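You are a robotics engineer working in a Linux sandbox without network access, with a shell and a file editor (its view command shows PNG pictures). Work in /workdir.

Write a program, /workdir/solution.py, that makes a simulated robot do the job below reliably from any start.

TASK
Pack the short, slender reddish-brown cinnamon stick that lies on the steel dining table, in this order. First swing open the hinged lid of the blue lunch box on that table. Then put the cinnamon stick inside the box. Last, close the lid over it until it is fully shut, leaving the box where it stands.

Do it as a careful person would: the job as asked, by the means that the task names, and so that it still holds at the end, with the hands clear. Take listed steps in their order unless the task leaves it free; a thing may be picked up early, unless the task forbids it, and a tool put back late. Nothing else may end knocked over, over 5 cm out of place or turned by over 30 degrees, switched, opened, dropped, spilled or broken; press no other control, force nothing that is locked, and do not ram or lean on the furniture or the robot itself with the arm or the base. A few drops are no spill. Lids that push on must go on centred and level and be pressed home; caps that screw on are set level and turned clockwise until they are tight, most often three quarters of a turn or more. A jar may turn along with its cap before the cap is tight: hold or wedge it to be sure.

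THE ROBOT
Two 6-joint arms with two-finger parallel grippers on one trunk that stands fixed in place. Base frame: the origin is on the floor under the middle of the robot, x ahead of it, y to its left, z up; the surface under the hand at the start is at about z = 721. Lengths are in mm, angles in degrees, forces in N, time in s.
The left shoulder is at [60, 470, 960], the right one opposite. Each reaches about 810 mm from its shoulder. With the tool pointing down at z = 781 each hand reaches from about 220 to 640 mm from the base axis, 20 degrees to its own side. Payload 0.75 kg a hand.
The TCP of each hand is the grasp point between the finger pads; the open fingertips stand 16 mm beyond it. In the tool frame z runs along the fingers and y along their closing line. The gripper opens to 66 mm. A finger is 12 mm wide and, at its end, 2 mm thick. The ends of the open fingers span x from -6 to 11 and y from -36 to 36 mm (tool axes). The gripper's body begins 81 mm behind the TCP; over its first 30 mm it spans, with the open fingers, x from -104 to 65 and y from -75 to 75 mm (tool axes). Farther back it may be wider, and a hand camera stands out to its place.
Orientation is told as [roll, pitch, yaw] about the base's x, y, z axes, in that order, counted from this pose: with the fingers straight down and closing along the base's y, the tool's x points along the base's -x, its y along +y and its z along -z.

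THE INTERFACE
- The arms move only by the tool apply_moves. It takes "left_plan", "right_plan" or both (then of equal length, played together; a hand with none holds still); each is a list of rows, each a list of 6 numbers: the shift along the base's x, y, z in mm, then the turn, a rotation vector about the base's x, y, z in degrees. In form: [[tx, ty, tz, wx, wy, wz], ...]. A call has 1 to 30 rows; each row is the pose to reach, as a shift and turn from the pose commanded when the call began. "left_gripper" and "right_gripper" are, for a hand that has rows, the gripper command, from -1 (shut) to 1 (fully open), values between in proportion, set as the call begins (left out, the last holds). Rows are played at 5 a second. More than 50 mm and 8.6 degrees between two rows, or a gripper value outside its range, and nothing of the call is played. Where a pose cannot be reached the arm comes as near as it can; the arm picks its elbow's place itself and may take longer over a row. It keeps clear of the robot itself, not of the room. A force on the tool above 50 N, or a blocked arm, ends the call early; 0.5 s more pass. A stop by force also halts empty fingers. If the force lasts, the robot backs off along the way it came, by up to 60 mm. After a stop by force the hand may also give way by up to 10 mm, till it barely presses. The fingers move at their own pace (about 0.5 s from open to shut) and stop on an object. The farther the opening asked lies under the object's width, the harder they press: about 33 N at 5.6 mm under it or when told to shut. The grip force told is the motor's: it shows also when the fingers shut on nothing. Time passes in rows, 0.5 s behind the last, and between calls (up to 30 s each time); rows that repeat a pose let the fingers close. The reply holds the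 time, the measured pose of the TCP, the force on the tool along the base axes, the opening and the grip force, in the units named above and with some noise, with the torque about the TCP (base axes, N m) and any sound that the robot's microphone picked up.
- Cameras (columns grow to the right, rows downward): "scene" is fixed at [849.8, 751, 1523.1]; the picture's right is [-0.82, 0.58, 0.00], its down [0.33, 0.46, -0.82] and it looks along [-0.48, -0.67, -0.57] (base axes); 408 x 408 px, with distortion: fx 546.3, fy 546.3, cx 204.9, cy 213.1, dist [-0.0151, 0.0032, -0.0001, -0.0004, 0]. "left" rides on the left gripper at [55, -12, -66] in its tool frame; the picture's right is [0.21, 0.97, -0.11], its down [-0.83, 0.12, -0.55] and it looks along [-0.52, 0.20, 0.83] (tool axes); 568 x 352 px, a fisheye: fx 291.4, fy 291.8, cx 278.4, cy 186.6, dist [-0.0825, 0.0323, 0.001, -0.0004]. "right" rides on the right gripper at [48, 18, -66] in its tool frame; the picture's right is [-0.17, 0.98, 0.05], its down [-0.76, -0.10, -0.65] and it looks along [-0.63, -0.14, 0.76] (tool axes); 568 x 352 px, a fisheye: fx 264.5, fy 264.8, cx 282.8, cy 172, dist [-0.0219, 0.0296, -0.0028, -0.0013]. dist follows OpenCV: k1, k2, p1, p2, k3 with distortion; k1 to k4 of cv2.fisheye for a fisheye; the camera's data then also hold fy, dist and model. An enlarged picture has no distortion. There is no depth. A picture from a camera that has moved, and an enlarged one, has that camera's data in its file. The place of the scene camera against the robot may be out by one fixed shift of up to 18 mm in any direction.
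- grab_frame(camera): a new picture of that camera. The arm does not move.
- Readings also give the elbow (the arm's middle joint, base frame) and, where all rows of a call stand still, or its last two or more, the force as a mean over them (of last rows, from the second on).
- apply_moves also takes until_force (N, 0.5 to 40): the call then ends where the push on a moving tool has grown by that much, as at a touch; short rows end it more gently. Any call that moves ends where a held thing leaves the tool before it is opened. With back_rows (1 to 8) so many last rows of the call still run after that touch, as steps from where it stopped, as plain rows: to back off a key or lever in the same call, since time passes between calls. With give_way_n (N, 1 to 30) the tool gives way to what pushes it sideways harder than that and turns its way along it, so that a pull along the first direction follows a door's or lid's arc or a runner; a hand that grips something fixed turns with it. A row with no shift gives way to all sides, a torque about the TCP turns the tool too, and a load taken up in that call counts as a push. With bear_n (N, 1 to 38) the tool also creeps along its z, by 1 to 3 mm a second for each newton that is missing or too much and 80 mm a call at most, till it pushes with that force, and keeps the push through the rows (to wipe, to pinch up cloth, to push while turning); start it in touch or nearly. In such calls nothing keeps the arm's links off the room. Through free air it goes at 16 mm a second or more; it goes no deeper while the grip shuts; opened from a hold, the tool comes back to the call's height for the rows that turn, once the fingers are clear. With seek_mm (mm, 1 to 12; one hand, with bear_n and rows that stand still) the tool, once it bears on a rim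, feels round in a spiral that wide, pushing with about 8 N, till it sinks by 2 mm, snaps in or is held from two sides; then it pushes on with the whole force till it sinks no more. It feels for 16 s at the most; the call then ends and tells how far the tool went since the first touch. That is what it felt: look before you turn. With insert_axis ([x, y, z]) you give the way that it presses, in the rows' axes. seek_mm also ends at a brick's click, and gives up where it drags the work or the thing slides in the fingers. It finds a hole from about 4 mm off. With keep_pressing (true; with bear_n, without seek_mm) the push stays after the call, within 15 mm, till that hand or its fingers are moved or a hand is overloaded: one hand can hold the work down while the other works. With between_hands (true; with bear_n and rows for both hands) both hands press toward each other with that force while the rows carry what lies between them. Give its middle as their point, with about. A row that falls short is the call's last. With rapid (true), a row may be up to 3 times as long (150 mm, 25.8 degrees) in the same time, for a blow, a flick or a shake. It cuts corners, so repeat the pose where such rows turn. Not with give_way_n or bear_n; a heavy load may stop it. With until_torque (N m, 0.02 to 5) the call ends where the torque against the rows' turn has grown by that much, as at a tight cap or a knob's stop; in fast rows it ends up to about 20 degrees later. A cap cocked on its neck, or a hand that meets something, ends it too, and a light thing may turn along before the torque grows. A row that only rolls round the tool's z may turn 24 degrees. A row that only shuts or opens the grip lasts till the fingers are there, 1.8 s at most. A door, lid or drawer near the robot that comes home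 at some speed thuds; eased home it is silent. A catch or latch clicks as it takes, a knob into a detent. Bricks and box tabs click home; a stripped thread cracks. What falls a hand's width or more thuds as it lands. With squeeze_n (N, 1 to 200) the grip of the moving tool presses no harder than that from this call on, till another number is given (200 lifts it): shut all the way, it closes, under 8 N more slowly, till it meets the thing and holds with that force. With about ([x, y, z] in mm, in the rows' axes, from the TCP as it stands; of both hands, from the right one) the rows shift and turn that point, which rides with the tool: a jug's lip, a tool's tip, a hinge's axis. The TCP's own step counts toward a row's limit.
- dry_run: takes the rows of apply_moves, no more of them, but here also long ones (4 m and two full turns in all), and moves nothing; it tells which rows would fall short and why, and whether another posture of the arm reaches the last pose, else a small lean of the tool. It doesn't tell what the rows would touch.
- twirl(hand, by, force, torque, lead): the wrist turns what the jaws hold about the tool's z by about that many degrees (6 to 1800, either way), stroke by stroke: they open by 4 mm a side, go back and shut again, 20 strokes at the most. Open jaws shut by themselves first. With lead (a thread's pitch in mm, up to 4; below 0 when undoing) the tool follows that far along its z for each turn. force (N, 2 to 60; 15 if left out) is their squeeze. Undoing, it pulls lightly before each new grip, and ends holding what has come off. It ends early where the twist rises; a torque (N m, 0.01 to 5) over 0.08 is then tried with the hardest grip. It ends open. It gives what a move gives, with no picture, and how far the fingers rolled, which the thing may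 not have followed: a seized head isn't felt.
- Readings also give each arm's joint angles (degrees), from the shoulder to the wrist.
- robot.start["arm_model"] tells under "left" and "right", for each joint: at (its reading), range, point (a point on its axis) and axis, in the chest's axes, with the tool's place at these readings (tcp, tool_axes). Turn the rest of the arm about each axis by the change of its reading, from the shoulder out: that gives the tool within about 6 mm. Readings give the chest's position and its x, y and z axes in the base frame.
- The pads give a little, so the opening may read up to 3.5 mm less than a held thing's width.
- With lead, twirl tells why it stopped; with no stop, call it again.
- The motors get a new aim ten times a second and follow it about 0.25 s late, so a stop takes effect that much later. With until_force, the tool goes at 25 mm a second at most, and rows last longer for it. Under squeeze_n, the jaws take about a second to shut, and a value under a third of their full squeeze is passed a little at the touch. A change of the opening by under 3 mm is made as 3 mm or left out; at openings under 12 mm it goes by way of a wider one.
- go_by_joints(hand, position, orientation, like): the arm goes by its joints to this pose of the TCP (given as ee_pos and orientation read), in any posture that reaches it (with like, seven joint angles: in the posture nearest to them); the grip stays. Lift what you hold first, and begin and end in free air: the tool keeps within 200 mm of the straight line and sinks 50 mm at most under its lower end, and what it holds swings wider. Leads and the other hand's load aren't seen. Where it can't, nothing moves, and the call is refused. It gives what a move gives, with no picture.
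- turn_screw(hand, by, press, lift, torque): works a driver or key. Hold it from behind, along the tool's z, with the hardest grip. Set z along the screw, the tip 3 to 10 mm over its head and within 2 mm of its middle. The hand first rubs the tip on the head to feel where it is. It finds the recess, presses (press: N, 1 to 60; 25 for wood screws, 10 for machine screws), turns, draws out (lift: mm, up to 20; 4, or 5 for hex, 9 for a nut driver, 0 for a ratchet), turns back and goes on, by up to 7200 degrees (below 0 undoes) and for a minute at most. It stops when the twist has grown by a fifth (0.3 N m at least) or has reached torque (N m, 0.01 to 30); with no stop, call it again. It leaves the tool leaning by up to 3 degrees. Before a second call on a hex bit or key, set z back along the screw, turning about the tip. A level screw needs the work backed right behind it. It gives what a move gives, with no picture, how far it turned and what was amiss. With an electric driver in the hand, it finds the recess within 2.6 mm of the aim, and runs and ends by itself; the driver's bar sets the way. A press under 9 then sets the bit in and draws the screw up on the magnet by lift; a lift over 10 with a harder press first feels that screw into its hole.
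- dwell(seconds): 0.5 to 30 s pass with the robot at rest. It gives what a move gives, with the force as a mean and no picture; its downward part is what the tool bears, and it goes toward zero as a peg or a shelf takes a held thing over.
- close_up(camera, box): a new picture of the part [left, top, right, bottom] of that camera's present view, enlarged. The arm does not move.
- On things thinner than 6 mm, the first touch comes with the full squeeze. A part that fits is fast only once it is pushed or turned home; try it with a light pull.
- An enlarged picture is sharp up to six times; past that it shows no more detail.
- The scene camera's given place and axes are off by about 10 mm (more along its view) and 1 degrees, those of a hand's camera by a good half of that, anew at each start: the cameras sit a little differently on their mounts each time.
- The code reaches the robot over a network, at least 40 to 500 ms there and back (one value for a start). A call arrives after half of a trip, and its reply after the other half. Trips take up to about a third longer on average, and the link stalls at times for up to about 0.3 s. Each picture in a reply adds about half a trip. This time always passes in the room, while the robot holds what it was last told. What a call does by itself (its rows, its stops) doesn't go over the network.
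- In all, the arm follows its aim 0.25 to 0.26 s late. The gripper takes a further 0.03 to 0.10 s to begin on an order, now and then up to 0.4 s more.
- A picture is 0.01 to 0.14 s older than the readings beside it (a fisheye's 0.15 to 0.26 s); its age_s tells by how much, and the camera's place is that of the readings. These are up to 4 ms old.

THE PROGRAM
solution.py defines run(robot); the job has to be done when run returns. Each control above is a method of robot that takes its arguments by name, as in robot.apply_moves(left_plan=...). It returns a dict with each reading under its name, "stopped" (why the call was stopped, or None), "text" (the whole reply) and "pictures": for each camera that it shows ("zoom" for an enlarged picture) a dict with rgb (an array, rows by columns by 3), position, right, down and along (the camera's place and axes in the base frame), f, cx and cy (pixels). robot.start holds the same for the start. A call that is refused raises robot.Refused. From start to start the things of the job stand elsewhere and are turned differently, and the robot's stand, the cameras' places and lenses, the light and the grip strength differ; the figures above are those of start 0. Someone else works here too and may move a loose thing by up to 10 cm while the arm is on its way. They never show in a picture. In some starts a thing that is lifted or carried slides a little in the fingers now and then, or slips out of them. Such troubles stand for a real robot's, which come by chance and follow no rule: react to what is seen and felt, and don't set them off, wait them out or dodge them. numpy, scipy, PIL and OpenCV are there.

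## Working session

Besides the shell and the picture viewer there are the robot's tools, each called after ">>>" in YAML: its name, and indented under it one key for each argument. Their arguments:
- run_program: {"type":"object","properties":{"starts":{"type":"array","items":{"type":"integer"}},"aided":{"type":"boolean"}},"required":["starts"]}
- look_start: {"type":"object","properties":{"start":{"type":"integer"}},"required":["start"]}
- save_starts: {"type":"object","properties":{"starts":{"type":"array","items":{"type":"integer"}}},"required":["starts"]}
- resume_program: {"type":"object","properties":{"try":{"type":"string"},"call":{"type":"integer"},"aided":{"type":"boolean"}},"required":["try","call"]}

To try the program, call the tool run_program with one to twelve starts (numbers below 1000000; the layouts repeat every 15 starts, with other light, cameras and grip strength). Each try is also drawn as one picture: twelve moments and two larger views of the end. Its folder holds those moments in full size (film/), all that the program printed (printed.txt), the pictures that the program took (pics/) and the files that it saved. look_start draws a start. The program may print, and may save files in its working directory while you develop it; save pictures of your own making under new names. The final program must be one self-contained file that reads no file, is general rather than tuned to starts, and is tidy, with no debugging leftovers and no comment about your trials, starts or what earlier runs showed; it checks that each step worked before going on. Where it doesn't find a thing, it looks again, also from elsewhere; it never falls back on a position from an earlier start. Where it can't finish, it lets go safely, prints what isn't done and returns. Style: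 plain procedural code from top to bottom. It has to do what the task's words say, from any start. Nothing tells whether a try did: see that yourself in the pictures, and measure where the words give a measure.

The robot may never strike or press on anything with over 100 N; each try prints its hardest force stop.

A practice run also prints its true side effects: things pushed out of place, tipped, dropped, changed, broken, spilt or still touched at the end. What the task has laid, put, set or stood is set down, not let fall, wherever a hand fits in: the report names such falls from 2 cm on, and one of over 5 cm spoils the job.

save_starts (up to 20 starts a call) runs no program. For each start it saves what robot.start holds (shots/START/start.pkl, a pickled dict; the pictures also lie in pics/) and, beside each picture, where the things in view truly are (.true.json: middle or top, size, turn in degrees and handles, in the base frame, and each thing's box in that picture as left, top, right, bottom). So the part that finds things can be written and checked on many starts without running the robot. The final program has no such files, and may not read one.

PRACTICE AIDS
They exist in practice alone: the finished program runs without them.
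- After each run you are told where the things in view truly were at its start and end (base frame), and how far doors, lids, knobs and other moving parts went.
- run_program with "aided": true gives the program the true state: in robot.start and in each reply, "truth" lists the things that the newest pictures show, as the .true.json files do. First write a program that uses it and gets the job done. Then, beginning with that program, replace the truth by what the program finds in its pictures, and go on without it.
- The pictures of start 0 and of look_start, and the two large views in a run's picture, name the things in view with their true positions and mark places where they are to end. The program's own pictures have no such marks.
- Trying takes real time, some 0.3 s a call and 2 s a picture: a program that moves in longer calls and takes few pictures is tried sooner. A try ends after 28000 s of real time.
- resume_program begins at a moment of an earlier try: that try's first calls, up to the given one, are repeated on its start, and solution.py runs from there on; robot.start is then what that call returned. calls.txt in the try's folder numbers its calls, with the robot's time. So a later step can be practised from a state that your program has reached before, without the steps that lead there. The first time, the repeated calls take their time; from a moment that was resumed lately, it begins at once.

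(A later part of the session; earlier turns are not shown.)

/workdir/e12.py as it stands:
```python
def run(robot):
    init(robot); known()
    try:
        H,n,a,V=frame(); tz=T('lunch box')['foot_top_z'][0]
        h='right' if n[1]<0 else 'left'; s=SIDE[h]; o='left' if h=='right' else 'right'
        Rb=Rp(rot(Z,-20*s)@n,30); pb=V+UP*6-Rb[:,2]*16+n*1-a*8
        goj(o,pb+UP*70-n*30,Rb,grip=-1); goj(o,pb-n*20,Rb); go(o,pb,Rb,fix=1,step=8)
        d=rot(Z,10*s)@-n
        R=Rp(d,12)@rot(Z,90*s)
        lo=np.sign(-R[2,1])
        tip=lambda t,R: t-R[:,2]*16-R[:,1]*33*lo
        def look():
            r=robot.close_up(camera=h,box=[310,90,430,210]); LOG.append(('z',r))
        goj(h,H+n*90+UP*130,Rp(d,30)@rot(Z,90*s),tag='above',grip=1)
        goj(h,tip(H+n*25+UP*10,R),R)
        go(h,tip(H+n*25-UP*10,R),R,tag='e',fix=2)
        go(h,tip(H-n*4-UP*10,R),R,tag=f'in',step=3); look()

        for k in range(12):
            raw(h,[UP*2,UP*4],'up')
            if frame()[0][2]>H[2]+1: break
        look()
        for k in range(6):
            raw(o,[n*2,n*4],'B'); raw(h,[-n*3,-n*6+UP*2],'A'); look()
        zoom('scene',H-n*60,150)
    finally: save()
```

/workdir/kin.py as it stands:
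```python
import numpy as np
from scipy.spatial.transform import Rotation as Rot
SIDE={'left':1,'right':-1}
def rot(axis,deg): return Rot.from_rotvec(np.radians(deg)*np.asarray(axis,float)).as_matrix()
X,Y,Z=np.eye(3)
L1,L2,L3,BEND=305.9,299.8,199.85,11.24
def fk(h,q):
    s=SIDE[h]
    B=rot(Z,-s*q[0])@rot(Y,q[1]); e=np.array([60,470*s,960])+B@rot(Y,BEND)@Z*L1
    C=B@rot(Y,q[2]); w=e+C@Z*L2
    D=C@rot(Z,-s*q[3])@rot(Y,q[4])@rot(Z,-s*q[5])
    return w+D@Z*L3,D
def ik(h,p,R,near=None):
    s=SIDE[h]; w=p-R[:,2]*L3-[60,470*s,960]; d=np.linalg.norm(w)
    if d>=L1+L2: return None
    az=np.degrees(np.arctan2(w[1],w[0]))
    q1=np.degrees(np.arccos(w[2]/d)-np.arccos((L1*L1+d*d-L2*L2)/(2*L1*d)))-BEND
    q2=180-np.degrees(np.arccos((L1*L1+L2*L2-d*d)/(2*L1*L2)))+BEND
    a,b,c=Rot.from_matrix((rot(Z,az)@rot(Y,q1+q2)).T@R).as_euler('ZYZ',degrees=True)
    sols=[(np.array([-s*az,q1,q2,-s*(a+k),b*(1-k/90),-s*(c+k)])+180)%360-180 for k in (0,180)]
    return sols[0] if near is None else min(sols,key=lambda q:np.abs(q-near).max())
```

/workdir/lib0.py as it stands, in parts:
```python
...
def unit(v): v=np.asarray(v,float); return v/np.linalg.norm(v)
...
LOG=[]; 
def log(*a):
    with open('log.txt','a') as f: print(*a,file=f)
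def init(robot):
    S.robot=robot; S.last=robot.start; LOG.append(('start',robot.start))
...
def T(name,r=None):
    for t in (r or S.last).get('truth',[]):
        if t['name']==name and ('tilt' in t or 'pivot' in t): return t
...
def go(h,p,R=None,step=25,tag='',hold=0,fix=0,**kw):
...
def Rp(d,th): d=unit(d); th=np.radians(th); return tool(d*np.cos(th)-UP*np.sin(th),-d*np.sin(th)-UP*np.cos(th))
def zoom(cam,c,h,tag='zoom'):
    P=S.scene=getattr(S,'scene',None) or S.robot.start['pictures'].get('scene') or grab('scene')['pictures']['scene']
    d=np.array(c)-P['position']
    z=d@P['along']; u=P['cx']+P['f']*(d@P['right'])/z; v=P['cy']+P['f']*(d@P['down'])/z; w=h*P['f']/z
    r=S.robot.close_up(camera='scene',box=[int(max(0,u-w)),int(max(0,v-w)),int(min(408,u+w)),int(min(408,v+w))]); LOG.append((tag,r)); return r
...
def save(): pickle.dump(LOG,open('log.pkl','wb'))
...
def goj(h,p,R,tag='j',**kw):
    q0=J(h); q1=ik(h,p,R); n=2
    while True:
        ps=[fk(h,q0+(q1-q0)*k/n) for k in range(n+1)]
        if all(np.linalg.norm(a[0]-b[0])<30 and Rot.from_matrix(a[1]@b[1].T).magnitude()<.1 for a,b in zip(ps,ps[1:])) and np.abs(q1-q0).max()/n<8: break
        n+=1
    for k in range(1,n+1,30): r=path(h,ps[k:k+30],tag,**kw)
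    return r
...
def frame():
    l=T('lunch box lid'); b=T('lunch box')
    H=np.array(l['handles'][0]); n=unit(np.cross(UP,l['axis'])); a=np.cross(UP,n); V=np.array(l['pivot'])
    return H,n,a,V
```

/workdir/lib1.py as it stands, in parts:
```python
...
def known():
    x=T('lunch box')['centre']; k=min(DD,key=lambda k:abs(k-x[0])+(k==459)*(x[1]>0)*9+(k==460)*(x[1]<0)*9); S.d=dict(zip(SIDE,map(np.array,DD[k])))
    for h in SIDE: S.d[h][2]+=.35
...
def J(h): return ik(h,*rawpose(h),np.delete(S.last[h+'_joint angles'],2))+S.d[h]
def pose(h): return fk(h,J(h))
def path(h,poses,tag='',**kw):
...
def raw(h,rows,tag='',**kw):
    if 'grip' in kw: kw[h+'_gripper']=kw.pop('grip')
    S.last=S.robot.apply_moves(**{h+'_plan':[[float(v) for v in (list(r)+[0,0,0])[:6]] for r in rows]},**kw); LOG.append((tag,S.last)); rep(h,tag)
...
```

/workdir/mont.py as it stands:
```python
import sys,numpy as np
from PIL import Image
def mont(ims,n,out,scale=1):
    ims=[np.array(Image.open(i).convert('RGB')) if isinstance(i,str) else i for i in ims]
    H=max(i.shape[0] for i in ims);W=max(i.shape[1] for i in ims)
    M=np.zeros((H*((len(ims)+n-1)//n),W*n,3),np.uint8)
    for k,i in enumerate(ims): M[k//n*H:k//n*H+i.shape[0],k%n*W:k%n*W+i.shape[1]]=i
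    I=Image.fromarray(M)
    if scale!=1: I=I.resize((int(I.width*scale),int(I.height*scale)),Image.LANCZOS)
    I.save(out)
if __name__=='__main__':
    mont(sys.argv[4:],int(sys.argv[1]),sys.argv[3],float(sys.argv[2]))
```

```bash
cd /workdir && tail -n +14 runs/017*/log.txt | cut -c1-220;  python3 mont.py 5 0.55 pics/a.png $(ls runs/017*/pics/*zoom.png)
```

```text
    err [ 0.8  0.2 -1.5] [ 0.2 -0.1 -0.3] [ 24.  55.  93. 114.  62. 120.]
up [498 -98 792] F [-4 -4  2] op 66.1 | [486  59 776] [-12   6   7]  lid (-0.0, 768.0) ([499, -23, 740], 0.0, 0)
up [498 -98 791] F [ 2  1 -3] op 66.1 | [486  59 776] [-10   6   7]  lid (-0.0, 768.0) ([499, -23, 740], 0.0, 0)
up [498 -98 790] F [ 12   4 -11] op 66.1 | [486  59 776] [-10   6   6]  lid (-0.0, 768.0) ([499, -23, 740], 0.0, 0)
up [497 -97 791] F [ 13   5 -12] op 66.1 | [486  59 776] [-11   6   7]  lid (-0.0, 768.0) ([499, -23, 740], 0.0, 0)
up [497 -97 793] F [ 13   5 -14] op 66.1 | [486  59 776] [-9  6  7]  lid (-0.0, 768.0) ([499, -23, 740], 0.0, 0)
up [496 -98 796] F [ 12   5 -13] op 66.1 | [486  59 776] [-11   7   8]  lid (-0.0, 768.0) ([499, -23, 740], 0.0, 0)
up [497 -97 801] F [ 14   5 -14] op 66.1 | [487  60 776] [-10   7   6]  lid (0.0, 769.0) ([499, -23, 740], 0.0, 0)
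up [497 -98 804] F [ 13   6 -14] op 66.1 | [487  60 776] [-10   7   6]  lid (0.0, 771.0) ([499, -23, 741], 0.0, 1)
B [489  58 776] F [-11   9   9] op 0.0 | [497 -99 803] [ 13   3 -15]  lid (0.0, 771.0) ([500, -25, 741], 0.0, 1)
A [498 -99 801] F [ -1  -5 -10] op 66.1 | [489  58 776] [-12   9   9]  lid (0.0, 769.0) ([499, -24, 740], 1.0, 0)
B [492  57 777] F [-12  14   9] op 0.0 | [498 -99 801] [ -2  -6 -10]  lid (0.0, 769.0) ([499, -25, 740], 1.0, 0)
A [500 -98 801] F [ -3 -10  -9] op 66.1 | [493  58 777] [-11  14   7]  lid (0.0, 768.0) ([501, -24, 740], 1.0, 0)
B [496  58 776] F [-12  18  10] op 0.0 | [500 -98 801] [ -3 -11  -8]  lid (0.0, 768.0) ([501, -24, 740], 1.0, 0)
A [504 -98 801] F [ -5 -17  -7] op 66.1 | [497  58 776] [-12  18   9]  lid (0.0, 769.0) ([504, -24, 740], 2.0, 0)
B [499  58 776] F [-13  22   9] op 0.0 | [504 -98 801] [ -4 -15  -7]  lid (0.0, 769.0) ([504, -24, 740], 2.0, 0)
A [508 -98 802] F [ -3 -19  -7] op 66.1 | [500  58 775] [-12  21  10]  lid (0.0, 770.0) ([508, -24, 741], 3.0, 1)
B [502  58 774] F [-14  24  12] op 0.0 | [509 -98 802] [ -6 -19  -6]  lid (0.0, 770.0) ([508, -24, 741], 3.0, 1)
A [514 -97 805] F [ -5 -24  -6] op 66.1 | [503  59 773] [-14  25  11]  lid (0.0, 772.0) ([513, -24, 742], 4.0, 2)
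B [506  59 772] F [-14  29  11] op 0.0 | [514 -97 804] [ -4 -22  -6]  lid (0.0, 772.0) ([513, -24, 742], 3.0, 2)
A [519 -96 806] F [ -5 -26  -4] op 66.1 | [507  59 771] [-12  26  11]  lid (0.0, 774.0) ([516, -24, 743], 5.0, 2)
```

View /workdir/pics/a.png

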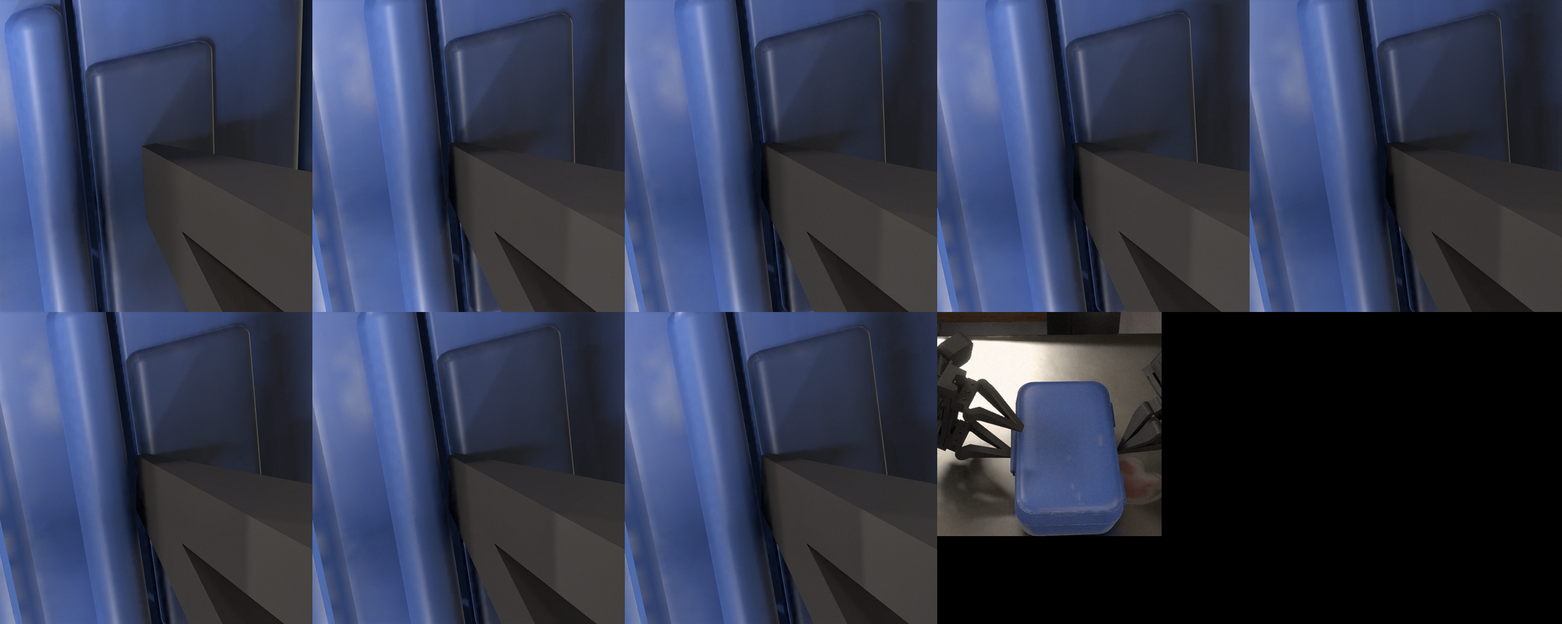

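```bash
cd /workdir && cat e4.py | head -40; cut -c1-150 runs/005*/log.txt | grep -v err | tail -22; python3 -c "
from PIL import Image
import numpy as np
from mont import mont
ims=[]
import glob
fs=[f for r in ('004_start11','005_start11','006_start3','007_start11') for f in sorted(glob.glob('runs/%s/pics/*zoom.png'%r)) if Image.open(f).width>500]
print(fs)
for f in fs[:8]:
    I=Image.open(f).convert('RGB'); ims.append((255*(np.array(I)/255.)**.6).astype('uint8'))
mont(ims,4,'pics/a.png',.65)"
```

```text
def run(robot):
    init(robot)
    try:
        l=T('lunch box lid'); b=T('lunch box')
        H=np.array(l['handles'][0]); n=unit((H-l['pivot'])*[1,1,0]); a=np.cross(UP,n); V=np.array(l['pivot'])
        h='right'; d=unit(a*np.sign(a[0]))
        go(h,H+n*80+UP*100,Rp(d-n,70),tag='above')
        go(h,H+n*60-d*30+UP*10,Rp(d-n*.6,40),tag='e',fix=1,hold=2); hzoom(h,H,70)
        go(h,H+n*50-d*80+UP*25,Rp(d-n*.15,45),tag='e',fix=1,hold=2); hzoom(h,H,60)
        go(h,H+n*60-d*30+UP*10,Rp(d-n*.6,40),tag='e')
        go(h,H+n*40+UP*10,Rp(-n,35),tag='e',fix=1,hold=2); hzoom(h,H,100)
        go(h,H+n*40+UP*60,Rp(-n,70),tag='e')
        go(h,H-n*30+UP*70,Rp(-n,95),tag='e',fix=1,hold=2); hzoom(h,H,80)
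    finally: save()
above t 4.4 [494.0, -155.9, 860.5] [2.5, -19.7, 89.2] F [-18.4, -9.3, -0.1] op 66.1 stop None lid -0.0 box ([499.0, -23.0, 740.0], 0.0, 0) 
e t 6.2 [498.4, -130.6, 755.2] [-0.6, -44.9, 90.1] F [2.2, 1.5, 4.2] op 66.1 stop None lid -0.0 box ([499.0, -23.0, 740.0], 0.0, 0) 
e t 7.1 [498.4, -130.0, 753.4] [0.4, -45.0, 89.8] F [-16.9, -6.0, 5.7] op 66.1 stop None lid -0.0 box ([499.0, -23.0, 740.0], 0.0, 0) 
e t 8.5 [498.8, -128.8, 753.2] [0.4, -45.1, 89.6] F [-4.1, -3.2, -1.1] op 17.1 stop None lid -0.0 box ([499.0, -23.0, 740.0], 0.0, 0) 
in10 t 10.4 [499.4, -114.7, 752.7] [-0.4, -45.0, 90.5] F [-14.1, -8.1, 6.2] op 17.1 stop None lid -0.0 box ([499.0, -23.0, 740.0], 0.0, 0) 
in3 t 11.9 [499.1, -107.9, 754.7] [-0.4, -45.0, 90.5] F [-15.1, -8.9, 6.7] op 17.1 stop None lid -0.0 box ([499.0, -23.0, 740.0], 0.0, 0) 
in-3 t 13.3 [499.2, -101.4, 753.9] [0.4, -45.0, 89.5] F [-15.3, -9.7, 6.4] op 17.1 stop None lid -0.0 box ([499.0, -21.0, 740.0], 0.0, 0) 
in-9 t 14.8 [499.3, -95.2, 753.9] [-0.1, -44.9, 89.8] F [-13.2, -8.8, 7.0] op 17.1 stop None lid -0.0 box ([499.0, -15.0, 740.0], 0.0, 0) 
in-15 t 16.1 [499.1, -89.5, 754.1] [-0.1, -45.0, 90.2] F [-15.9, -8.6, 6.6] op 17.1 stop None lid -0.0 box ([499.0, -9.0, 740.0], 1.0, 0) 
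up5 t 17.6 [497.5, -89.7, 755.3] [0.7, -44.6, 89.6] F [16.3, 8.5, -11.0] op 17.1 stop None lid -0.0 box ([499.0, -9.0, 740.0], 1.0, 0) 
up10 t 19.3 [500.1, -88.1, 765.5] [0.3, -45.4, 89.5] F [17.0, 9.8, -10.1] op 17.1 stop None lid -0.0 box ([499.0, -6.0, 740.0], 1.0, 0) 
up15 t 20.6 [498.6, -89.9, 768.8] [-0.3, -45.0, 90.5] F [15.7, 8.0, -9.4] op 17.1 stop None lid -0.0 box ([499.0, -6.0, 740.0], 1.0, 0) 
up20 t 21.8 [498.3, -89.6, 772.7] [0.0, -44.9, 90.0] F [12.4, 6.8, -9.2] op 17.1 stop None lid -0.0 box ([499.0, -4.0, 740.0], 1.0, 0) 
up25 t 23.4 [497.3, -90.2, 777.7] [0.9, -44.6, 89.6] F [-4.0, -0.4, -8.7] op 17.1 stop None lid -0.0 box ([499.0, -3.0, 740.0], 1.0, 0) 
up30 t 24.9 [502.3, -89.0, 786.5] [-0.5, -45.3, 89.8] F [8.4, 4.0, -7.7] op 17.1 stop None lid -0.0 box ([500.0, 1.0, 740.0], 1.0, 0) 
up40 t 26.4 [500.7, -87.9, 796.5] [-0.9, -45.0, 90.8] F [15.2, 8.6, -8.9] op 17.1 stop None lid -0.0 box ([500.0, 1.0, 740.0], 1.0, 0) 
['runs/006_start3/pics/006_zoom.png', 'runs/006_start3/pics/010_zoom.png', 'runs/006_start3/pics/016_zoom.png']
```

View /workdir/pics/a.png

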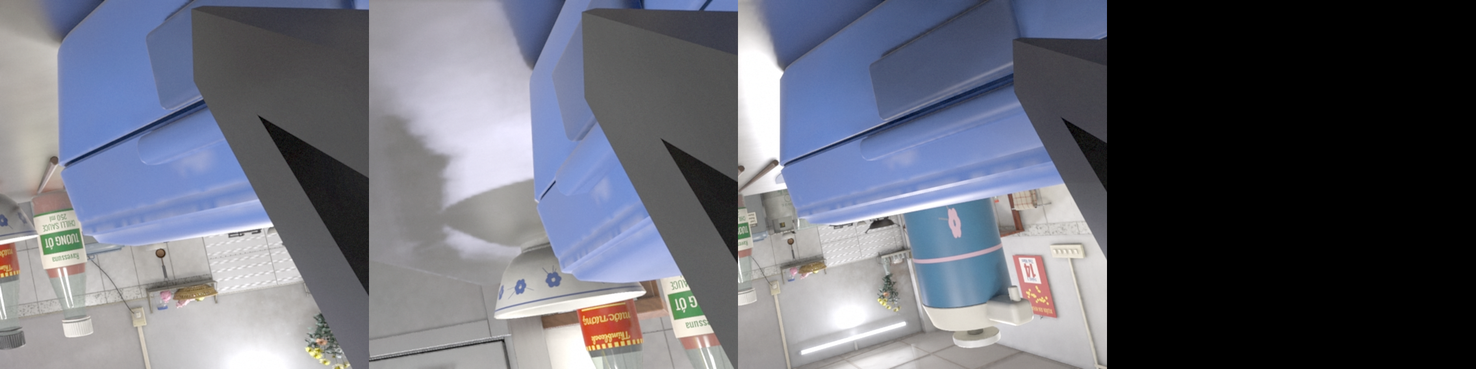

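```bash
cd /workdir && cat > e13.py <<'EOF'
def run(robot):
    init(robot); known()
    try:
        H,n,a,V=frame(); tz=T('lunch box')['foot_top_z'][0]
        h='right' if n[1]<0 else 'left'; s=SIDE[h]; o='left' if h=='right' else 'right'
        R=Rp(-n,26)
        tip=lambda t,R: t-R@[-1,0,16]
        def look():
            r=robot.close_up(camera=h,box=[150,50,430,330]); LOG.append(('z',r))
        goj(h,H+n*70+UP*100,R,tag='above',grip=1)
        goj(h,tip(H+n*25-UP*10,R),R)
        go(h,tip(H+n*15-UP*18,R),R,tag='e',fix=2); look()
        go(h,tip(H-n*11-UP*18,R),R,tag=f'in',step=3); look()
        raw(h,[UP*0]*8,'shut',grip=-1,squeeze_n=15); look()
        raw(h,[n*4,n*8,n*12],'pull'); look()
    finally: save()
EOF
cat kin.py lib0.py lib1.py e13.py > solution.py
```

```text
(no output)
```

>>> run_program:
  starts: [11]
  aided: true

```text
start 11: the program ran to its end; ended at 19 s after 10 calls; force stops 0; side effects: none; picture: runs/018_start11/film.png
truly, at the start (base frame, mm): lunch box lid middle [499.0, -25.0, 785.0], turned to -0.0 degrees (shut 0.0, open 105.0); cinnamon quill middle [331.0, 141.0, 725.0], turned 64.0 degrees; chopstick middle [478.0, 206.0, 722.0], turned -5.0 degrees; chopstick middle [474.0, 241.0, 722.0], turned 3.0 degrees; used rice bowl middle [433.0, 347.0, 746.0], turned -72.0 degrees; lunch box middle [499.0, -23.0, 740.0], turned 0.0 degrees; table drawer middle [408.0, 102.0, 622.0], slid to 0.0 (shut 0.0, open 255.0)
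truly, at the end (base frame, mm): lunch box lid middle [499.0, -20.0, 785.0], turned to -0.0 degrees (shut 0.0, open 105.0); cinnamon quill middle [331.0, 141.0, 725.0], turned 64.0 degrees; lunch box middle [499.0, -17.0, 740.0], turned 0.0 degrees; table drawer middle [408.0, 102.0, 622.0], slid to 0.0 (shut 0.0, open 255.0); chopstick middle [478.0, 206.0, 722.0], turned -5.0 degrees; chopstick middle [474.0, 241.0, 722.0], turned 3.0 degrees; used rice bowl middle [433.0, 347.0, 746.0], turned -72.0 degrees
truly, parts that move: lunch box lid turns from 0 (shut) to 105 (open) degrees: -0 at the start, -0 to -0 on the way, -0 at the end; table drawer slides from 0 (shut) to 255 (open) mm: 0 at the start, 0 to 0 on the way, 0 at the end
```

```bash
cd /workdir && tail -n +3 runs/018*/log.txt | cut -c1-220;  python3 mont.py 4 0.65 pics/a.png $(ls runs/018*/pics/*zoom.png)
```

```text
e [ 499 -124  757] F [-15  -6   8] op 66.1 | [ 326  136 1053] [ 2 -2  0]  lid (-0.0, 768.0) ([499, -23, 740], 0.0, 0)
    err [ 0.3 -1.1  0.5] [-0.1 -0.4 -0. ] [  21.   56.   85.   88.   57. -136.]
in [500 -98 754] F [-15  -7   9] op 66.1 | [ 326  136 1053] [ 2 -2  2]  lid (-0.0, 768.0) ([499, -18, 740], 0.0, 0)
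    err [ 0.7 -0.8 -2.4] [-0.1 -0.1 -0. ] [  24.   58.   82.   89.   55. -134.]
shut [500 -97 753] F [-7 -4  4] op 0.0 | [ 326  136 1053] [ 1 -1  2]  lid (-0.0, 768.0) ([499, -17, 740], 0.0, 0)
pull [ 501 -106  750] F [ 9  5 -2] op 0.0 | [ 326  136 1053] [ 2 -2  2]  lid (-0.0, 768.0) ([499, -17, 740], 0.0, 0)
```

View /workdir/pics/a.png

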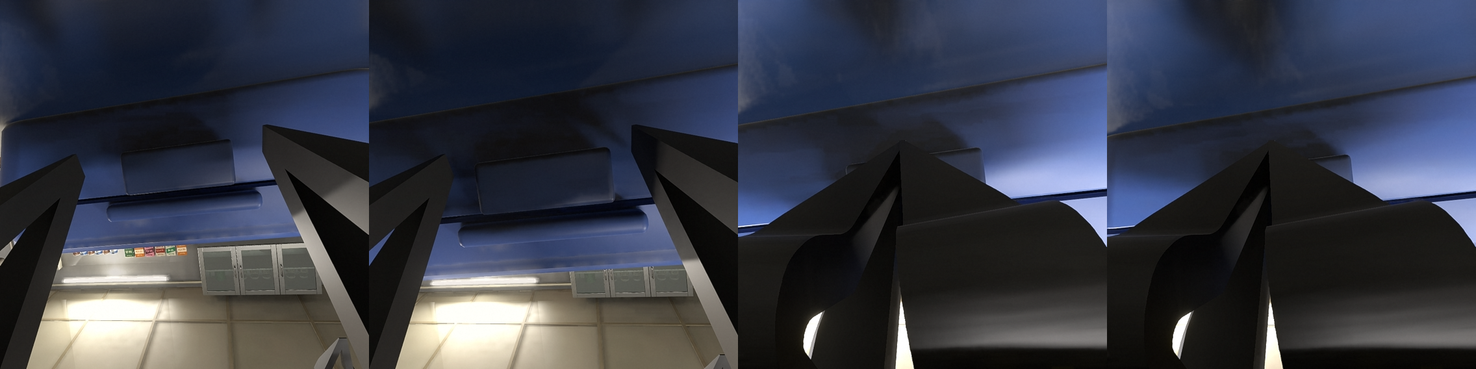

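```bash
cd /workdir && cat > e13.py <<'EOF'
def run(robot):
    init(robot); known()
    try:
        H,n,a,V=frame(); b=T('lunch box'); tz=b['foot_top_z'][0]; C=np.array([*b['centre'][:2],tz]); sc=b['size'][0]/200
        h='right' if n[1]<0 else 'left'; s=SIDE[h]; o='left' if h=='right' else 'right'
        e=a*s; d=-unit(n+e); K=C+(n*64+e*98)*sc
        R=Rp(d,24)
        tip=lambda t,R: t-R@[-1,0,16]
        def look():
            r=robot.close_up(camera=h,box=[130,30,450,350]); LOG.append(('z',r))
        goj(h,K-d*40+UP*130,R,tag='above',grip=1)
        goj(h,tip(K+UP*35,R),R)
        go(h,tip(K+d*10+UP*24,R),R,tag='e',fix=2); look()
        go(h,tip(K+d*38+UP*26,R),R,tag=f'in',step=3); look()
        raw(h,[UP*0]*8,'shut',grip=-1,squeeze_n=20); look()
        raw(h,[-d*4,-d*8,-d*12],'pull'); look()
    finally: save()
EOF
cat kin.py lib0.py lib1.py e13.py > solution.py
```

```text
(no output)
```

>>> run_program:
  starts: [11]
  aided: true

```text
start 11: the program ran to its end; ended at 21 s after 13 calls; force stops 0; side effects: none; picture: runs/019_start11/film.png
truly, at the start (base frame, mm): lunch box lid middle [499.0, -25.0, 785.0], turned to -0.0 degrees (shut 0.0, open 105.0); cinnamon quill middle [331.0, 141.0, 725.0], turned 64.0 degrees; chopstick middle [478.0, 206.0, 722.0], turned -5.0 degrees; chopstick middle [474.0, 241.0, 722.0], turned 3.0 degrees; used rice bowl middle [433.0, 347.0, 746.0], turned -72.0 degrees; lunch box middle [499.0, -23.0, 740.0], turned 0.0 degrees; table drawer middle [408.0, 102.0, 622.0], slid to 0.0 (shut 0.0, open 255.0)
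truly, at the end (base frame, mm): lunch box lid middle [508.0, -21.0, 785.0], turned to -0.0 degrees (shut 0.0, open 105.0); cinnamon quill middle [331.0, 141.0, 725.0], turned 64.0 degrees; lunch box middle [508.0, -18.0, 740.0], turned -2.0 degrees; table drawer middle [408.0, 102.0, 622.0], slid to 0.0 (shut 0.0, open 255.0); chopstick middle [478.0, 206.0, 722.0], turned -5.0 degrees; chopstick middle [474.0, 241.0, 722.0], turned 3.0 degrees; used rice bowl middle [433.0, 347.0, 746.0], turned -72.0 degrees
truly, parts that move: lunch box lid turns from 0 (shut) to 105 (open) degrees: -0 at the start, -0 to -0 on the way, -0 at the end; table drawer slides from 0 (shut) to 255 (open) mm: 0 at the start, 0 to 0 on the way, 0 at the end
```

```bash
cd /workdir && tail -n +3 runs/019*/log.txt | cut -c1-220;  python3 mont.py 4 0.65 pics/a.png $(ls runs/019*/pics/*zoom.png)
```

```text
j [ 379 -105  808] F [-7 -6  8] op 66.1 | [ 326  136 1053] [ 2 -2  0]  lid (-0.0, 768.0) ([499, -23, 740], 0.0, 0)
e [393 -90 749] F [-6 -6 10] op 66.1 | [ 326  136 1053] [ 2 -2  1]  lid (-0.0, 768.0) ([499, -23, 740], 0.0, 0)
    err [-2.4  1.7  0.5] [-1.2 -0.8 -0.1] [  51.   46.  121. -172.   53.  177.]
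e [393 -90 749] F [-7 -6 10] op 66.1 | [ 326  136 1053] [ 2 -1  2]  lid (-0.0, 768.0) ([499, -23, 740], 0.0, 0)
    err [-2.1  2.1  0.3] [-1.1 -0.9 -0.1] [  51.   46.  121. -172.   53.  177.]
e [393 -91 749] F [1 3 6] op 66.1 | [ 326  136 1053] [ 2 -2  2]  lid (-0.0, 768.0) ([499, -23, 740], 0.0, 0)
    err [-1.6  1.5  0.5] [-1.1 -0.8 -0.4] [  51.   46.  121. -172.   53.  177.]
in [402 -83 749] F [-8 -7  9] op 66.1 | [ 326  136 1053] [ 2 -1  1]  lid (-0.0, 768.0) ([499, -23, 740], 0.0, 0)
    err [-12.6 -10.7  -1.4] [-0.9 -0.8 -0.5] [  51.   47.  119. -172.   52.  176.]
shut [404 -84 748] F [ -8 -10  11] op 0.0 | [ 326  136 1053] [ 2 -2  1]  lid (-0.0, 768.0) ([508, -18, 740], -2.0, 0)
pull [400 -88 749] F [ 9 10 -4] op 0.0 | [ 326  136 1053] [ 2 -1  2]  lid (-0.0, 768.0) ([508, -18, 740], -2.0, 0)
```

View /workdir/pics/a.png

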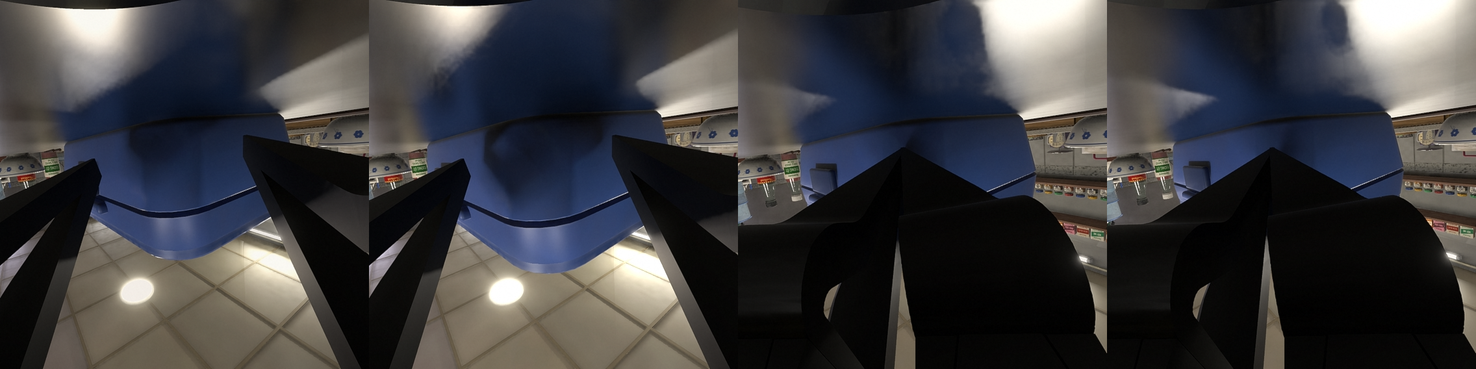

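```bash
cd /workdir && cat >> lib1.py <<'EOF'
def best(h,p,R):
    q=ik(h,p,R); q2=ik(h,p,R,q*[1,1,1,0,-1,0]+[0,0,0,(q[3]+360)%360-180,0,(q[5]+360)%360-180])
    return min((q,q2),key=lambda q:max(abs(q[3]),abs(q[5]))+30*(q[4]<0))
def goj(h,p,R,tag='j',q1=None,**kw):
    q0=J(h); q1=ik(h,p,R,best(h,p,R) if q1 is None else q1); n=2
    while True:
        ps=[fk(h,q0+(q1-q0)*k/n) for k in range(n+1)]
        if all(np.linalg.norm(a[0]-b[0])<30 and Rot.from_matrix(a[1]@b[1].T).magnitude()<.1 for a,b in zip(ps,ps[1:])) and np.abs(q1-q0).max()/n<8: break
        n+=1
    for k in range(1,n+1,30): r=path(h,ps[k:k+30],tag,**kw)
    log('   q',q1.round(),J(h).round())
    return r
EOF
sed -i "s/tag='above',grip=1)/tag='above',grip=1,q1=best(h,K,R))/" e13.py; cat kin.py lib0.py lib1.py e13.py > solution.py
```

```text
(no output)
```

>>> run_program:
  starts: [11]
  aided: true

```text
start 11: the program ran to its end; ended at 17 s after 12 calls; force stops 0; side effects: none; picture: runs/020_start11/film.png
truly, at the start (base frame, mm): lunch box lid middle [499.0, -25.0, 785.0], turned to -0.0 degrees (shut 0.0, open 105.0); cinnamon quill middle [331.0, 141.0, 725.0], turned 64.0 degrees; chopstick middle [478.0, 206.0, 722.0], turned -5.0 degrees; chopstick middle [474.0, 241.0, 722.0], turned 3.0 degrees; used rice bowl middle [433.0, 347.0, 746.0], turned -72.0 degrees; lunch box middle [499.0, -23.0, 740.0], turned 0.0 degrees; table drawer middle [408.0, 102.0, 622.0], slid to 0.0 (shut 0.0, open 255.0)
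truly, at the end (base frame, mm): lunch box lid middle [519.0, -17.0, 785.0], turned to -0.0 degrees (shut 0.0, open 105.0); cinnamon quill middle [331.0, 141.0, 725.0], turned 64.0 degrees; lunch box middle [519.0, -14.0, 740.0], turned -4.0 degrees; table drawer middle [408.0, 102.0, 622.0], slid to 0.0 (shut 0.0, open 255.0); chopstick middle [478.0, 206.0, 722.0], turned -5.0 degrees; chopstick middle [474.0, 241.0, 722.0], turned 3.0 degrees; used rice bowl middle [433.0, 347.0, 746.0], turned -72.0 degrees
truly, parts that move: lunch box lid turns from 0 (shut) to 105 (open) degrees: -0 at the start, -0 to -0 on the way, -0 at the end; table drawer slides from 0 (shut) to 255 (open) mm: 0 at the start, 0 to 0 on the way, 0 at the end
```

```bash
cd /workdir && tail -n +3 runs/020*/log.txt | cut -c1-220;  python3 mont.py 4 0.65 pics/a.png $(ls runs/020*/pics/*zoom.png)
```

```text
j [384 -98 761] F [3 5 4] op 66.1 | [ 326  136 1053] [ 2 -2  1]  lid (-0.0, 768.0) ([499, -23, 740], 0.0, 0)
   q [ 51.  44. 124.   6. -54.  -1.] [ 50.  44. 125.   4. -54.  -0.]
e [396 -94 751] F [-11 -10  15] op 66.1 | [ 326  136 1053] [ 2 -2  0]  lid (-0.0, 768.0) ([499, -23, 740], 0.0, 0)
    err [ 0.5 -1.7  2.7] [ 0.1 -0.3 -0.4] [ 50.  46. 122.   7. -54.  -2.]
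e [397 -92 751] F [-12 -15  21] op 66.1 | [ 326  136 1053] [ 2 -2  1]  lid (-0.0, 768.0) ([499, -23, 740], 0.0, 0)
    err [2.4 0.5 2.8] [ 0.2 -0.6 -0.4] [ 50.  46. 121.   7. -54.  -2.]
e [397 -91 752] F [ 4  2 13] op 66.1 | [ 326  136 1053] [ 2 -1  2]  lid (-0.0, 768.0) ([499, -23, 740], 0.0, 0)
    err [1.6 1.4 3. ] [ 0.2 -0.5  0.4] [ 50.  46. 121.   6. -54.  -2.]
in [413 -74 750] F [-16 -16  25] op 66.1 | [ 326  136 1053] [ 2 -2  2]  lid (-0.0, 768.0) ([503, -22, 740], 0.0, 0)
    err [-1.5 -1.3 -1.1] [-0.1  0.7 -0.2] [ 50.  47. 115.   6. -48.  -1.]
shut [414 -74 749] F [-14 -15  26] op 0.0 | [ 326  136 1053] [ 2 -1  2]  lid (-0.0, 768.0) ([519, -14, 740], -4.0, 0)
pull [413 -76 752] F [10 13  5] op 0.0 | [ 326  136 1053] [ 3 -2  2]  lid (-0.0, 768.0) ([519, -14, 740], -4.0, 0)
```

```bash
cd /workdir && python3 - <<'EOF'
s=open('e12.py').read()
s=s[:s.index("        for k in range(6):")]+'''        raw(o,[n*4,n*8],'B'); raw(h,[-n*5,-n*10-UP*4],'A'); raw(o,[n*4,n*8],'B'); raw(h,[-n*5,-n*10-UP*4],'A'); look()
        for th in (20,28,36,44,52):
            R1=Rp(d,th)@rot(Z,90*s); v=np.r_[tip(H,R1)-tip(H,R),Rot.from_matrix(R1@R.T).as_rotvec(degrees=True)]; R=R1
            raw(h,[v/3,v*2/3,v],f'p{th}'); look()
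        zoom('scene',H-n*60,150)
    finally: save()
'''
open('e14.py','w').write(s)
EOF
cat kin.py lib0.py lib1.py e14.py > solution.py
```

```text
(no output)
```

>>> run_program:
  starts: [11]
  aided: true

```text
start 11: the program crashed; ended at 13 s after 5 calls; force stops 0; side effects: lunch box lid is still touched; picture: runs/021_start11/film.png
truly, at the start (base frame, mm): lunch box lid middle [499.0, -25.0, 785.0], turned to -0.0 degrees (shut 0.0, open 105.0); cinnamon quill middle [331.0, 141.0, 725.0], turned 64.0 degrees; chopstick middle [478.0, 206.0, 722.0], turned -5.0 degrees; chopstick middle [474.0, 241.0, 722.0], turned 3.0 degrees; used rice bowl middle [433.0, 347.0, 746.0], turned -72.0 degrees; lunch box middle [499.0, -23.0, 740.0], turned 0.0 degrees; table drawer middle [408.0, 102.0, 622.0], slid to 0.0 (shut 0.0, open 255.0)
truly, at the end (base frame, mm): lunch box lid middle [499.0, -26.0, 785.0], turned to -0.0 degrees (shut 0.0, open 105.0); cinnamon quill middle [331.0, 141.0, 725.0], turned 64.0 degrees; lunch box top [499.0, -24.0, 723.0], turned 0.0 degrees; lunch box middle [499.0, -24.0, 740.0], turned 0.0 degrees; chopstick middle [478.0, 206.0, 722.0], turned -5.0 degrees; table drawer middle [408.0, 102.0, 622.0], slid to 0.0 (shut 0.0, open 255.0); chopstick middle [474.0, 241.0, 722.0], turned 3.0 degrees; used rice bowl middle [433.0, 347.0, 746.0], turned -72.0 degrees
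truly, parts that move: lunch box lid turns from 0 (shut) to 105 (open) degrees: -0 at the start, -0 to -0 on the way, -0 at the end; table drawer slides from 0 (shut) to 255 (open) mm: 0 at the start, 0 to 0 on the way, 0 at the end
Traceback (most recent call last):
  File "solution.py", line 151, in run
    goj(h,H+n*90+UP*130,Rp(d,30)@rot(Z,90*s),tag='above',grip=1)
    ~~~^^^^^^^^^^^^^^^^^^^^^^^^^^^^^^^^^^^^^^^^^^^^^^^^^^^^^^^^^
  File "solution.py", line 135, in goj
    for k in range(1,n+1,30): r=path(h,ps[k:k+30],tag,**kw)
                                ~~~~^^^^^^^^^^^^^^^^^^^^^^^
  File "solution.py", line 116, in path
    S.last=S.robot.apply_moves(**{h+'_plan':rows},**kw); LOG.append((tag,S.last)); rep(h,tag)
           ~~~~~~~~~~~~~~~~~~~^^^^^^^^^^^^^^^^^^^^^^^^^
Refused: row 1 steps farther than a row can; nothing moved
```

```bash
cd /workdir && tail -n 11 runs/021*/log.txt | cut -c1-220;  python3 mont.py 5 0.55 pics/a.png $(ls runs/021*/pics/*zoom.png)
```

```text
j [556 110 907] F [-2 -3  4] op 0.0 | [ 314 -163 1084] [8 7 7]  lid (-0.0, 768.0) ([499, -23, 740], 0.0, 0)
   q [ 31.  36. 102. -74. -35.  49.] [ 36.  30.  94. -38.   2.  34.]
j [485  81 780] F [ 1 -3  4] op 0.0 | [ 314 -163 1084] [8 8 7]  lid (-0.0, 768.0) ([499, -23, 740], 0.0, 0)
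   q [ 32.  47.  98. -63. -37.  36.] [ 32.  46.  99. -64. -37.  38.]
 [487  59 777] F [-9  8  8] op 0.0 | [ 314 -163 1084] [8 8 7]  lid (-0.0, 768.0) ([499, -24, 740], 0.0, 0)
    err [ 1.   0.4 -0.2] [-0.4  0.1  0.1] [ 34.  48.  95. -63. -35.  38.]
above [ 606 -175 1006] F [1 4 5] op 66.1 | [487  59 777] [-10   9   8]  lid (-0.0, 768.0) ([499, -24, 740], 0.0, 0)ls: cannot access 'runs/021*/pics/*zoom.png': No such file or directory
Traceback (most recent call last):
  File "/workdir/mont.py", line 12, in <module>
    mont(sys.argv[4:],int(sys.argv[1]),sys.argv[3],float(sys.argv[2]))
    ~~~~^^^^^^^^^^^^^^^^^^^^^^^^^^^^^^^^^^^^^^^^^^^^^^^^^^^^^^^^^^^^^^
  File "/workdir/mont.py", line 5, in mont
    H=max(i.shape[0] for i in ims);W=max(i.shape[1] for i in ims)
ValueError: max() iterable argument is empty
```

View /workdir/pics/a.png

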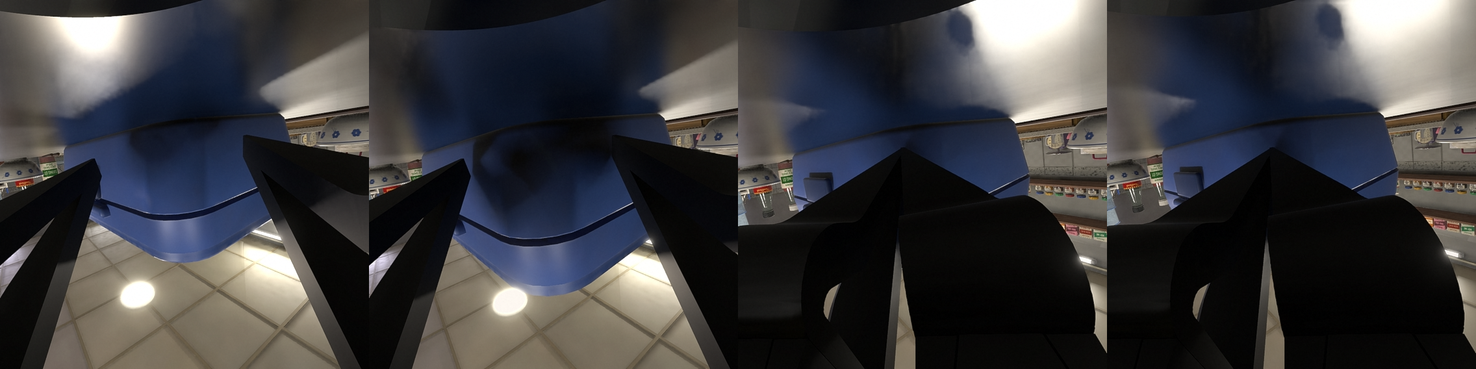

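```bash
cd /workdir && sed -i 's/+30\*(q\[4\]<0))/+140*(q[4]<0))/' lib1.py && cat kin.py lib0.py lib1.py e14.py > solution.py
```

```text
(no output)
```

>>> run_program:
  starts: [11]
  aided: true

```text
start 11: the program ran to its end; ended at 47 s after 36 calls; force stops 0; side effects: lunch box is still touched; lunch box lid is still touched; picture: runs/022_start11/film.png
truly, at the start (base frame, mm): lunch box lid middle [499.0, -25.0, 785.0], turned to -0.0 degrees (shut 0.0, open 105.0); cinnamon quill middle [331.0, 141.0, 725.0], turned 64.0 degrees; chopstick middle [478.0, 206.0, 722.0], turned -5.0 degrees; chopstick middle [474.0, 241.0, 722.0], turned 3.0 degrees; used rice bowl middle [433.0, 347.0, 746.0], turned -72.0 degrees; lunch box middle [499.0, -23.0, 740.0], turned 0.0 degrees; table drawer middle [408.0, 102.0, 622.0], slid to 0.0 (shut 0.0, open 255.0)
truly, at the end (base frame, mm): lunch box lid middle [512.0, -29.0, 785.0], turned to -0.0 degrees (shut 0.0, open 105.0); cinnamon quill middle [331.0, 141.0, 725.0], turned 64.0 degrees; lunch box middle [512.0, -27.0, 741.0], turned 4.0 degrees; chopstick middle [478.0, 206.0, 722.0], turned -5.0 degrees; table drawer middle [408.0, 102.0, 622.0], slid to 0.0 (shut 0.0, open 255.0); chopstick middle [474.0, 241.0, 722.0], turned 3.0 degrees; used rice bowl middle [433.0, 347.0, 746.0], turned -72.0 degrees
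truly, parts that move: lunch box lid turns from 0 (shut) to 105 (open) degrees: -0 at the start, -0 to -0 on the way, -0 at the end; table drawer slides from 0 (shut) to 255 (open) mm: 0 at the start, 0 to 0 on the way, 0 at the end
```

```bash
cd /workdir && tail -n 11 runs/022*/log.txt | cut -c1-220;  python3 mont.py 5 0.55 pics/a.png $(ls runs/022*/pics/*zoom.png)
```

```text
up [497 -97 801] F [ 14   5 -14] op 66.1 | [486  60 776] [-11   7   7]  lid (0.0, 769.0) ([499, -23, 740], 0.0, 0)
up [496 -98 804] F [ 13   6 -14] op 66.1 | [486  60 776] [-10   7   7]  lid (0.0, 771.0) ([499, -24, 742], 0.0, 1)
B [491  57 776] F [-10  12   8] op 0.0 | [ 497 -100  803] [ 12   2 -14]  lid (0.0, 771.0) ([500, -26, 741], 1.0, 1)
A [501 -99 804] F [ -7 -13  -1] op 66.1 | [491  58 776] [-10  14   8]  lid (0.0, 772.0) ([502, -25, 742], 2.0, 1)
B [497  56 775] F [-13  20  10] op 0.0 | [ 503 -100  804] [ -9 -14   0]  lid (0.0, 771.0) ([503, -26, 741], 2.0, 1)
A [512 -99 809] F [-14 -22   7] op 66.1 | [498  57 773] [-11  21   9]  lid (0.0, 776.0) ([511, -26, 744], 5.0, 3)
p20 [512 -94 801] F [ -3 -16  -1] op 65.8 | [498  58 773] [-12  20  10]  lid (0.0, 769.0) ([510, -25, 740], 4.0, 0)
p28 [513 -90 801] F [ -6 -16  -1] op 66.1 | [498  57 773] [-12  20   9]  lid (0.0, 769.0) ([511, -25, 740], 4.0, 0)
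p36 [511 -85 792] F [ -3 -14  -7] op 66.1 | [498  57 773] [-11  17   9]  lid (-0.0, 768.0) ([510, -25, 740], 4.0, 0)
p44 [513 -80 790] F [ -2 -11  -7] op 66.1 | [497  56 773] [-10  18   9]  lid (-0.0, 768.0) ([511, -26, 740], 4.0, 0)
p52 [512 -79 789] F [ -3 -11  -7] op 66.1 | [497  56 773] [-11  17   9]  lid (-0.0, 768.0) ([511, -27, 740], 4.0, 0)
```

View /workdir/pics/a.png

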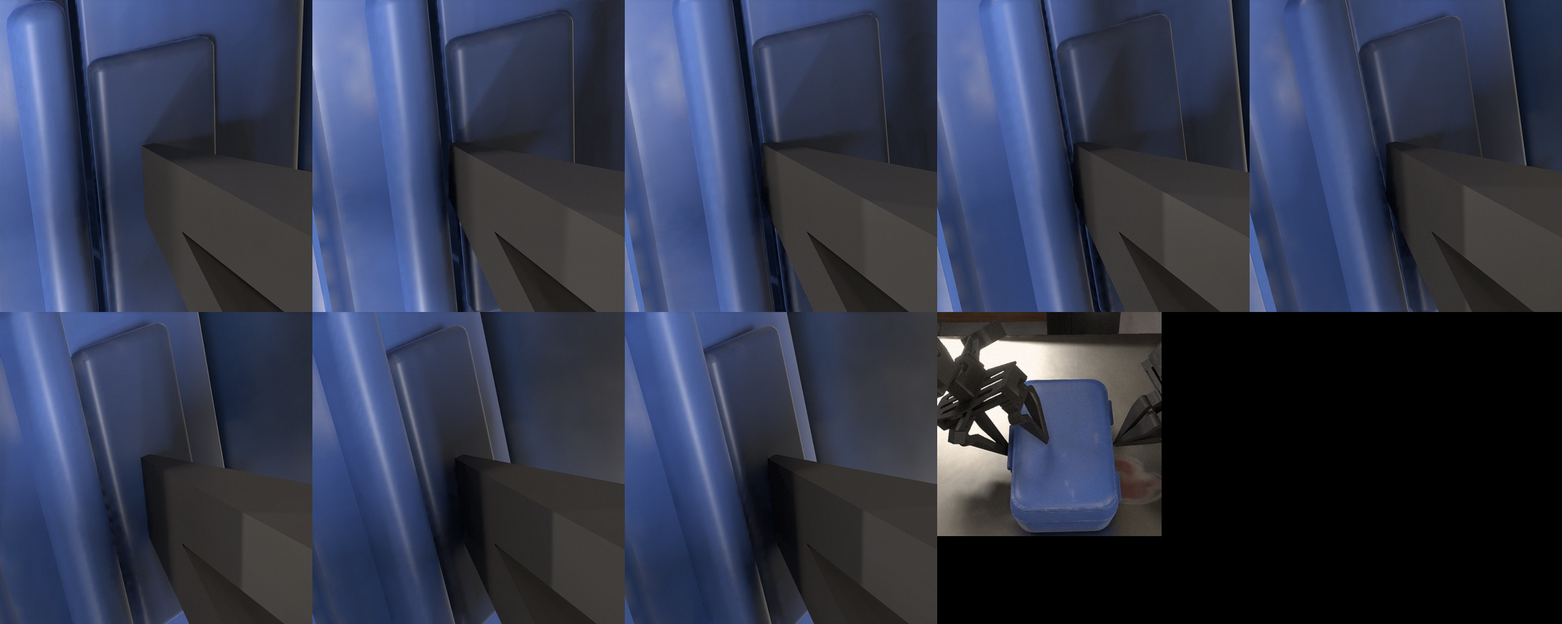

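```bash
cd /workdir && cat > e15.py <<'EOF'
def run(robot):
    init(robot); known()
    try:
        H,n,a,V=frame(); tz=T('lunch box')['foot_top_z'][0]
        h='right' if n[1]<0 else 'left'; s=SIDE[h]; o='left' if h=='right' else 'right'
        H=H-a*52
        Rb=Rp(rot(Z,-20*s)@n,30); pb=V+UP*10-Rb[:,2]*16+n*1-a*54
        goj(o,pb+UP*70-n*30,Rb,grip=-1); goj(o,pb-n*20,Rb); go(o,pb,Rb,fix=1,step=8)
        d=rot(Z,10*s)@-n
        R=Rp(d,11)@rot(Z,90*s)
        lo=np.sign(-R[2,1])
        tip=lambda t,R: t-R[:,2]*16-R[:,1]*33*lo
        def look():
            r=robot.close_up(camera=h,box=[310,90,430,210]); LOG.append(('z',r))
        goj(h,H+n*90+UP*130,Rp(d,30)@rot(Z,90*s),tag='above',grip=1)
        goj(h,tip(H+n*25+UP*20,R),R)
        go(h,tip(H+n*25+UP*1,R),R,tag='e',fix=2)
        go(h,tip(H-n*6+UP*1,R),R,tag=f'in',step=3); look()
        raw(o,[n*4,n*8-a*3],'B'); raw(h,[-n*5,-n*10-a*4],'A'); raw(o,[n*4,n*8-a*3],'B'); raw(h,[-n*3,-n*5-a*2],'A'); look()
        for k in range(16):
            raw(h,[-UP*1.5,-UP*3],f'd{k}')
            if k%2: look()
            if pose(h)[0][2]<tz+66: break
    finally: save()
EOF
cat kin.py lib0.py lib1.py e15.py > solution.py
```

```text
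(no output)
```

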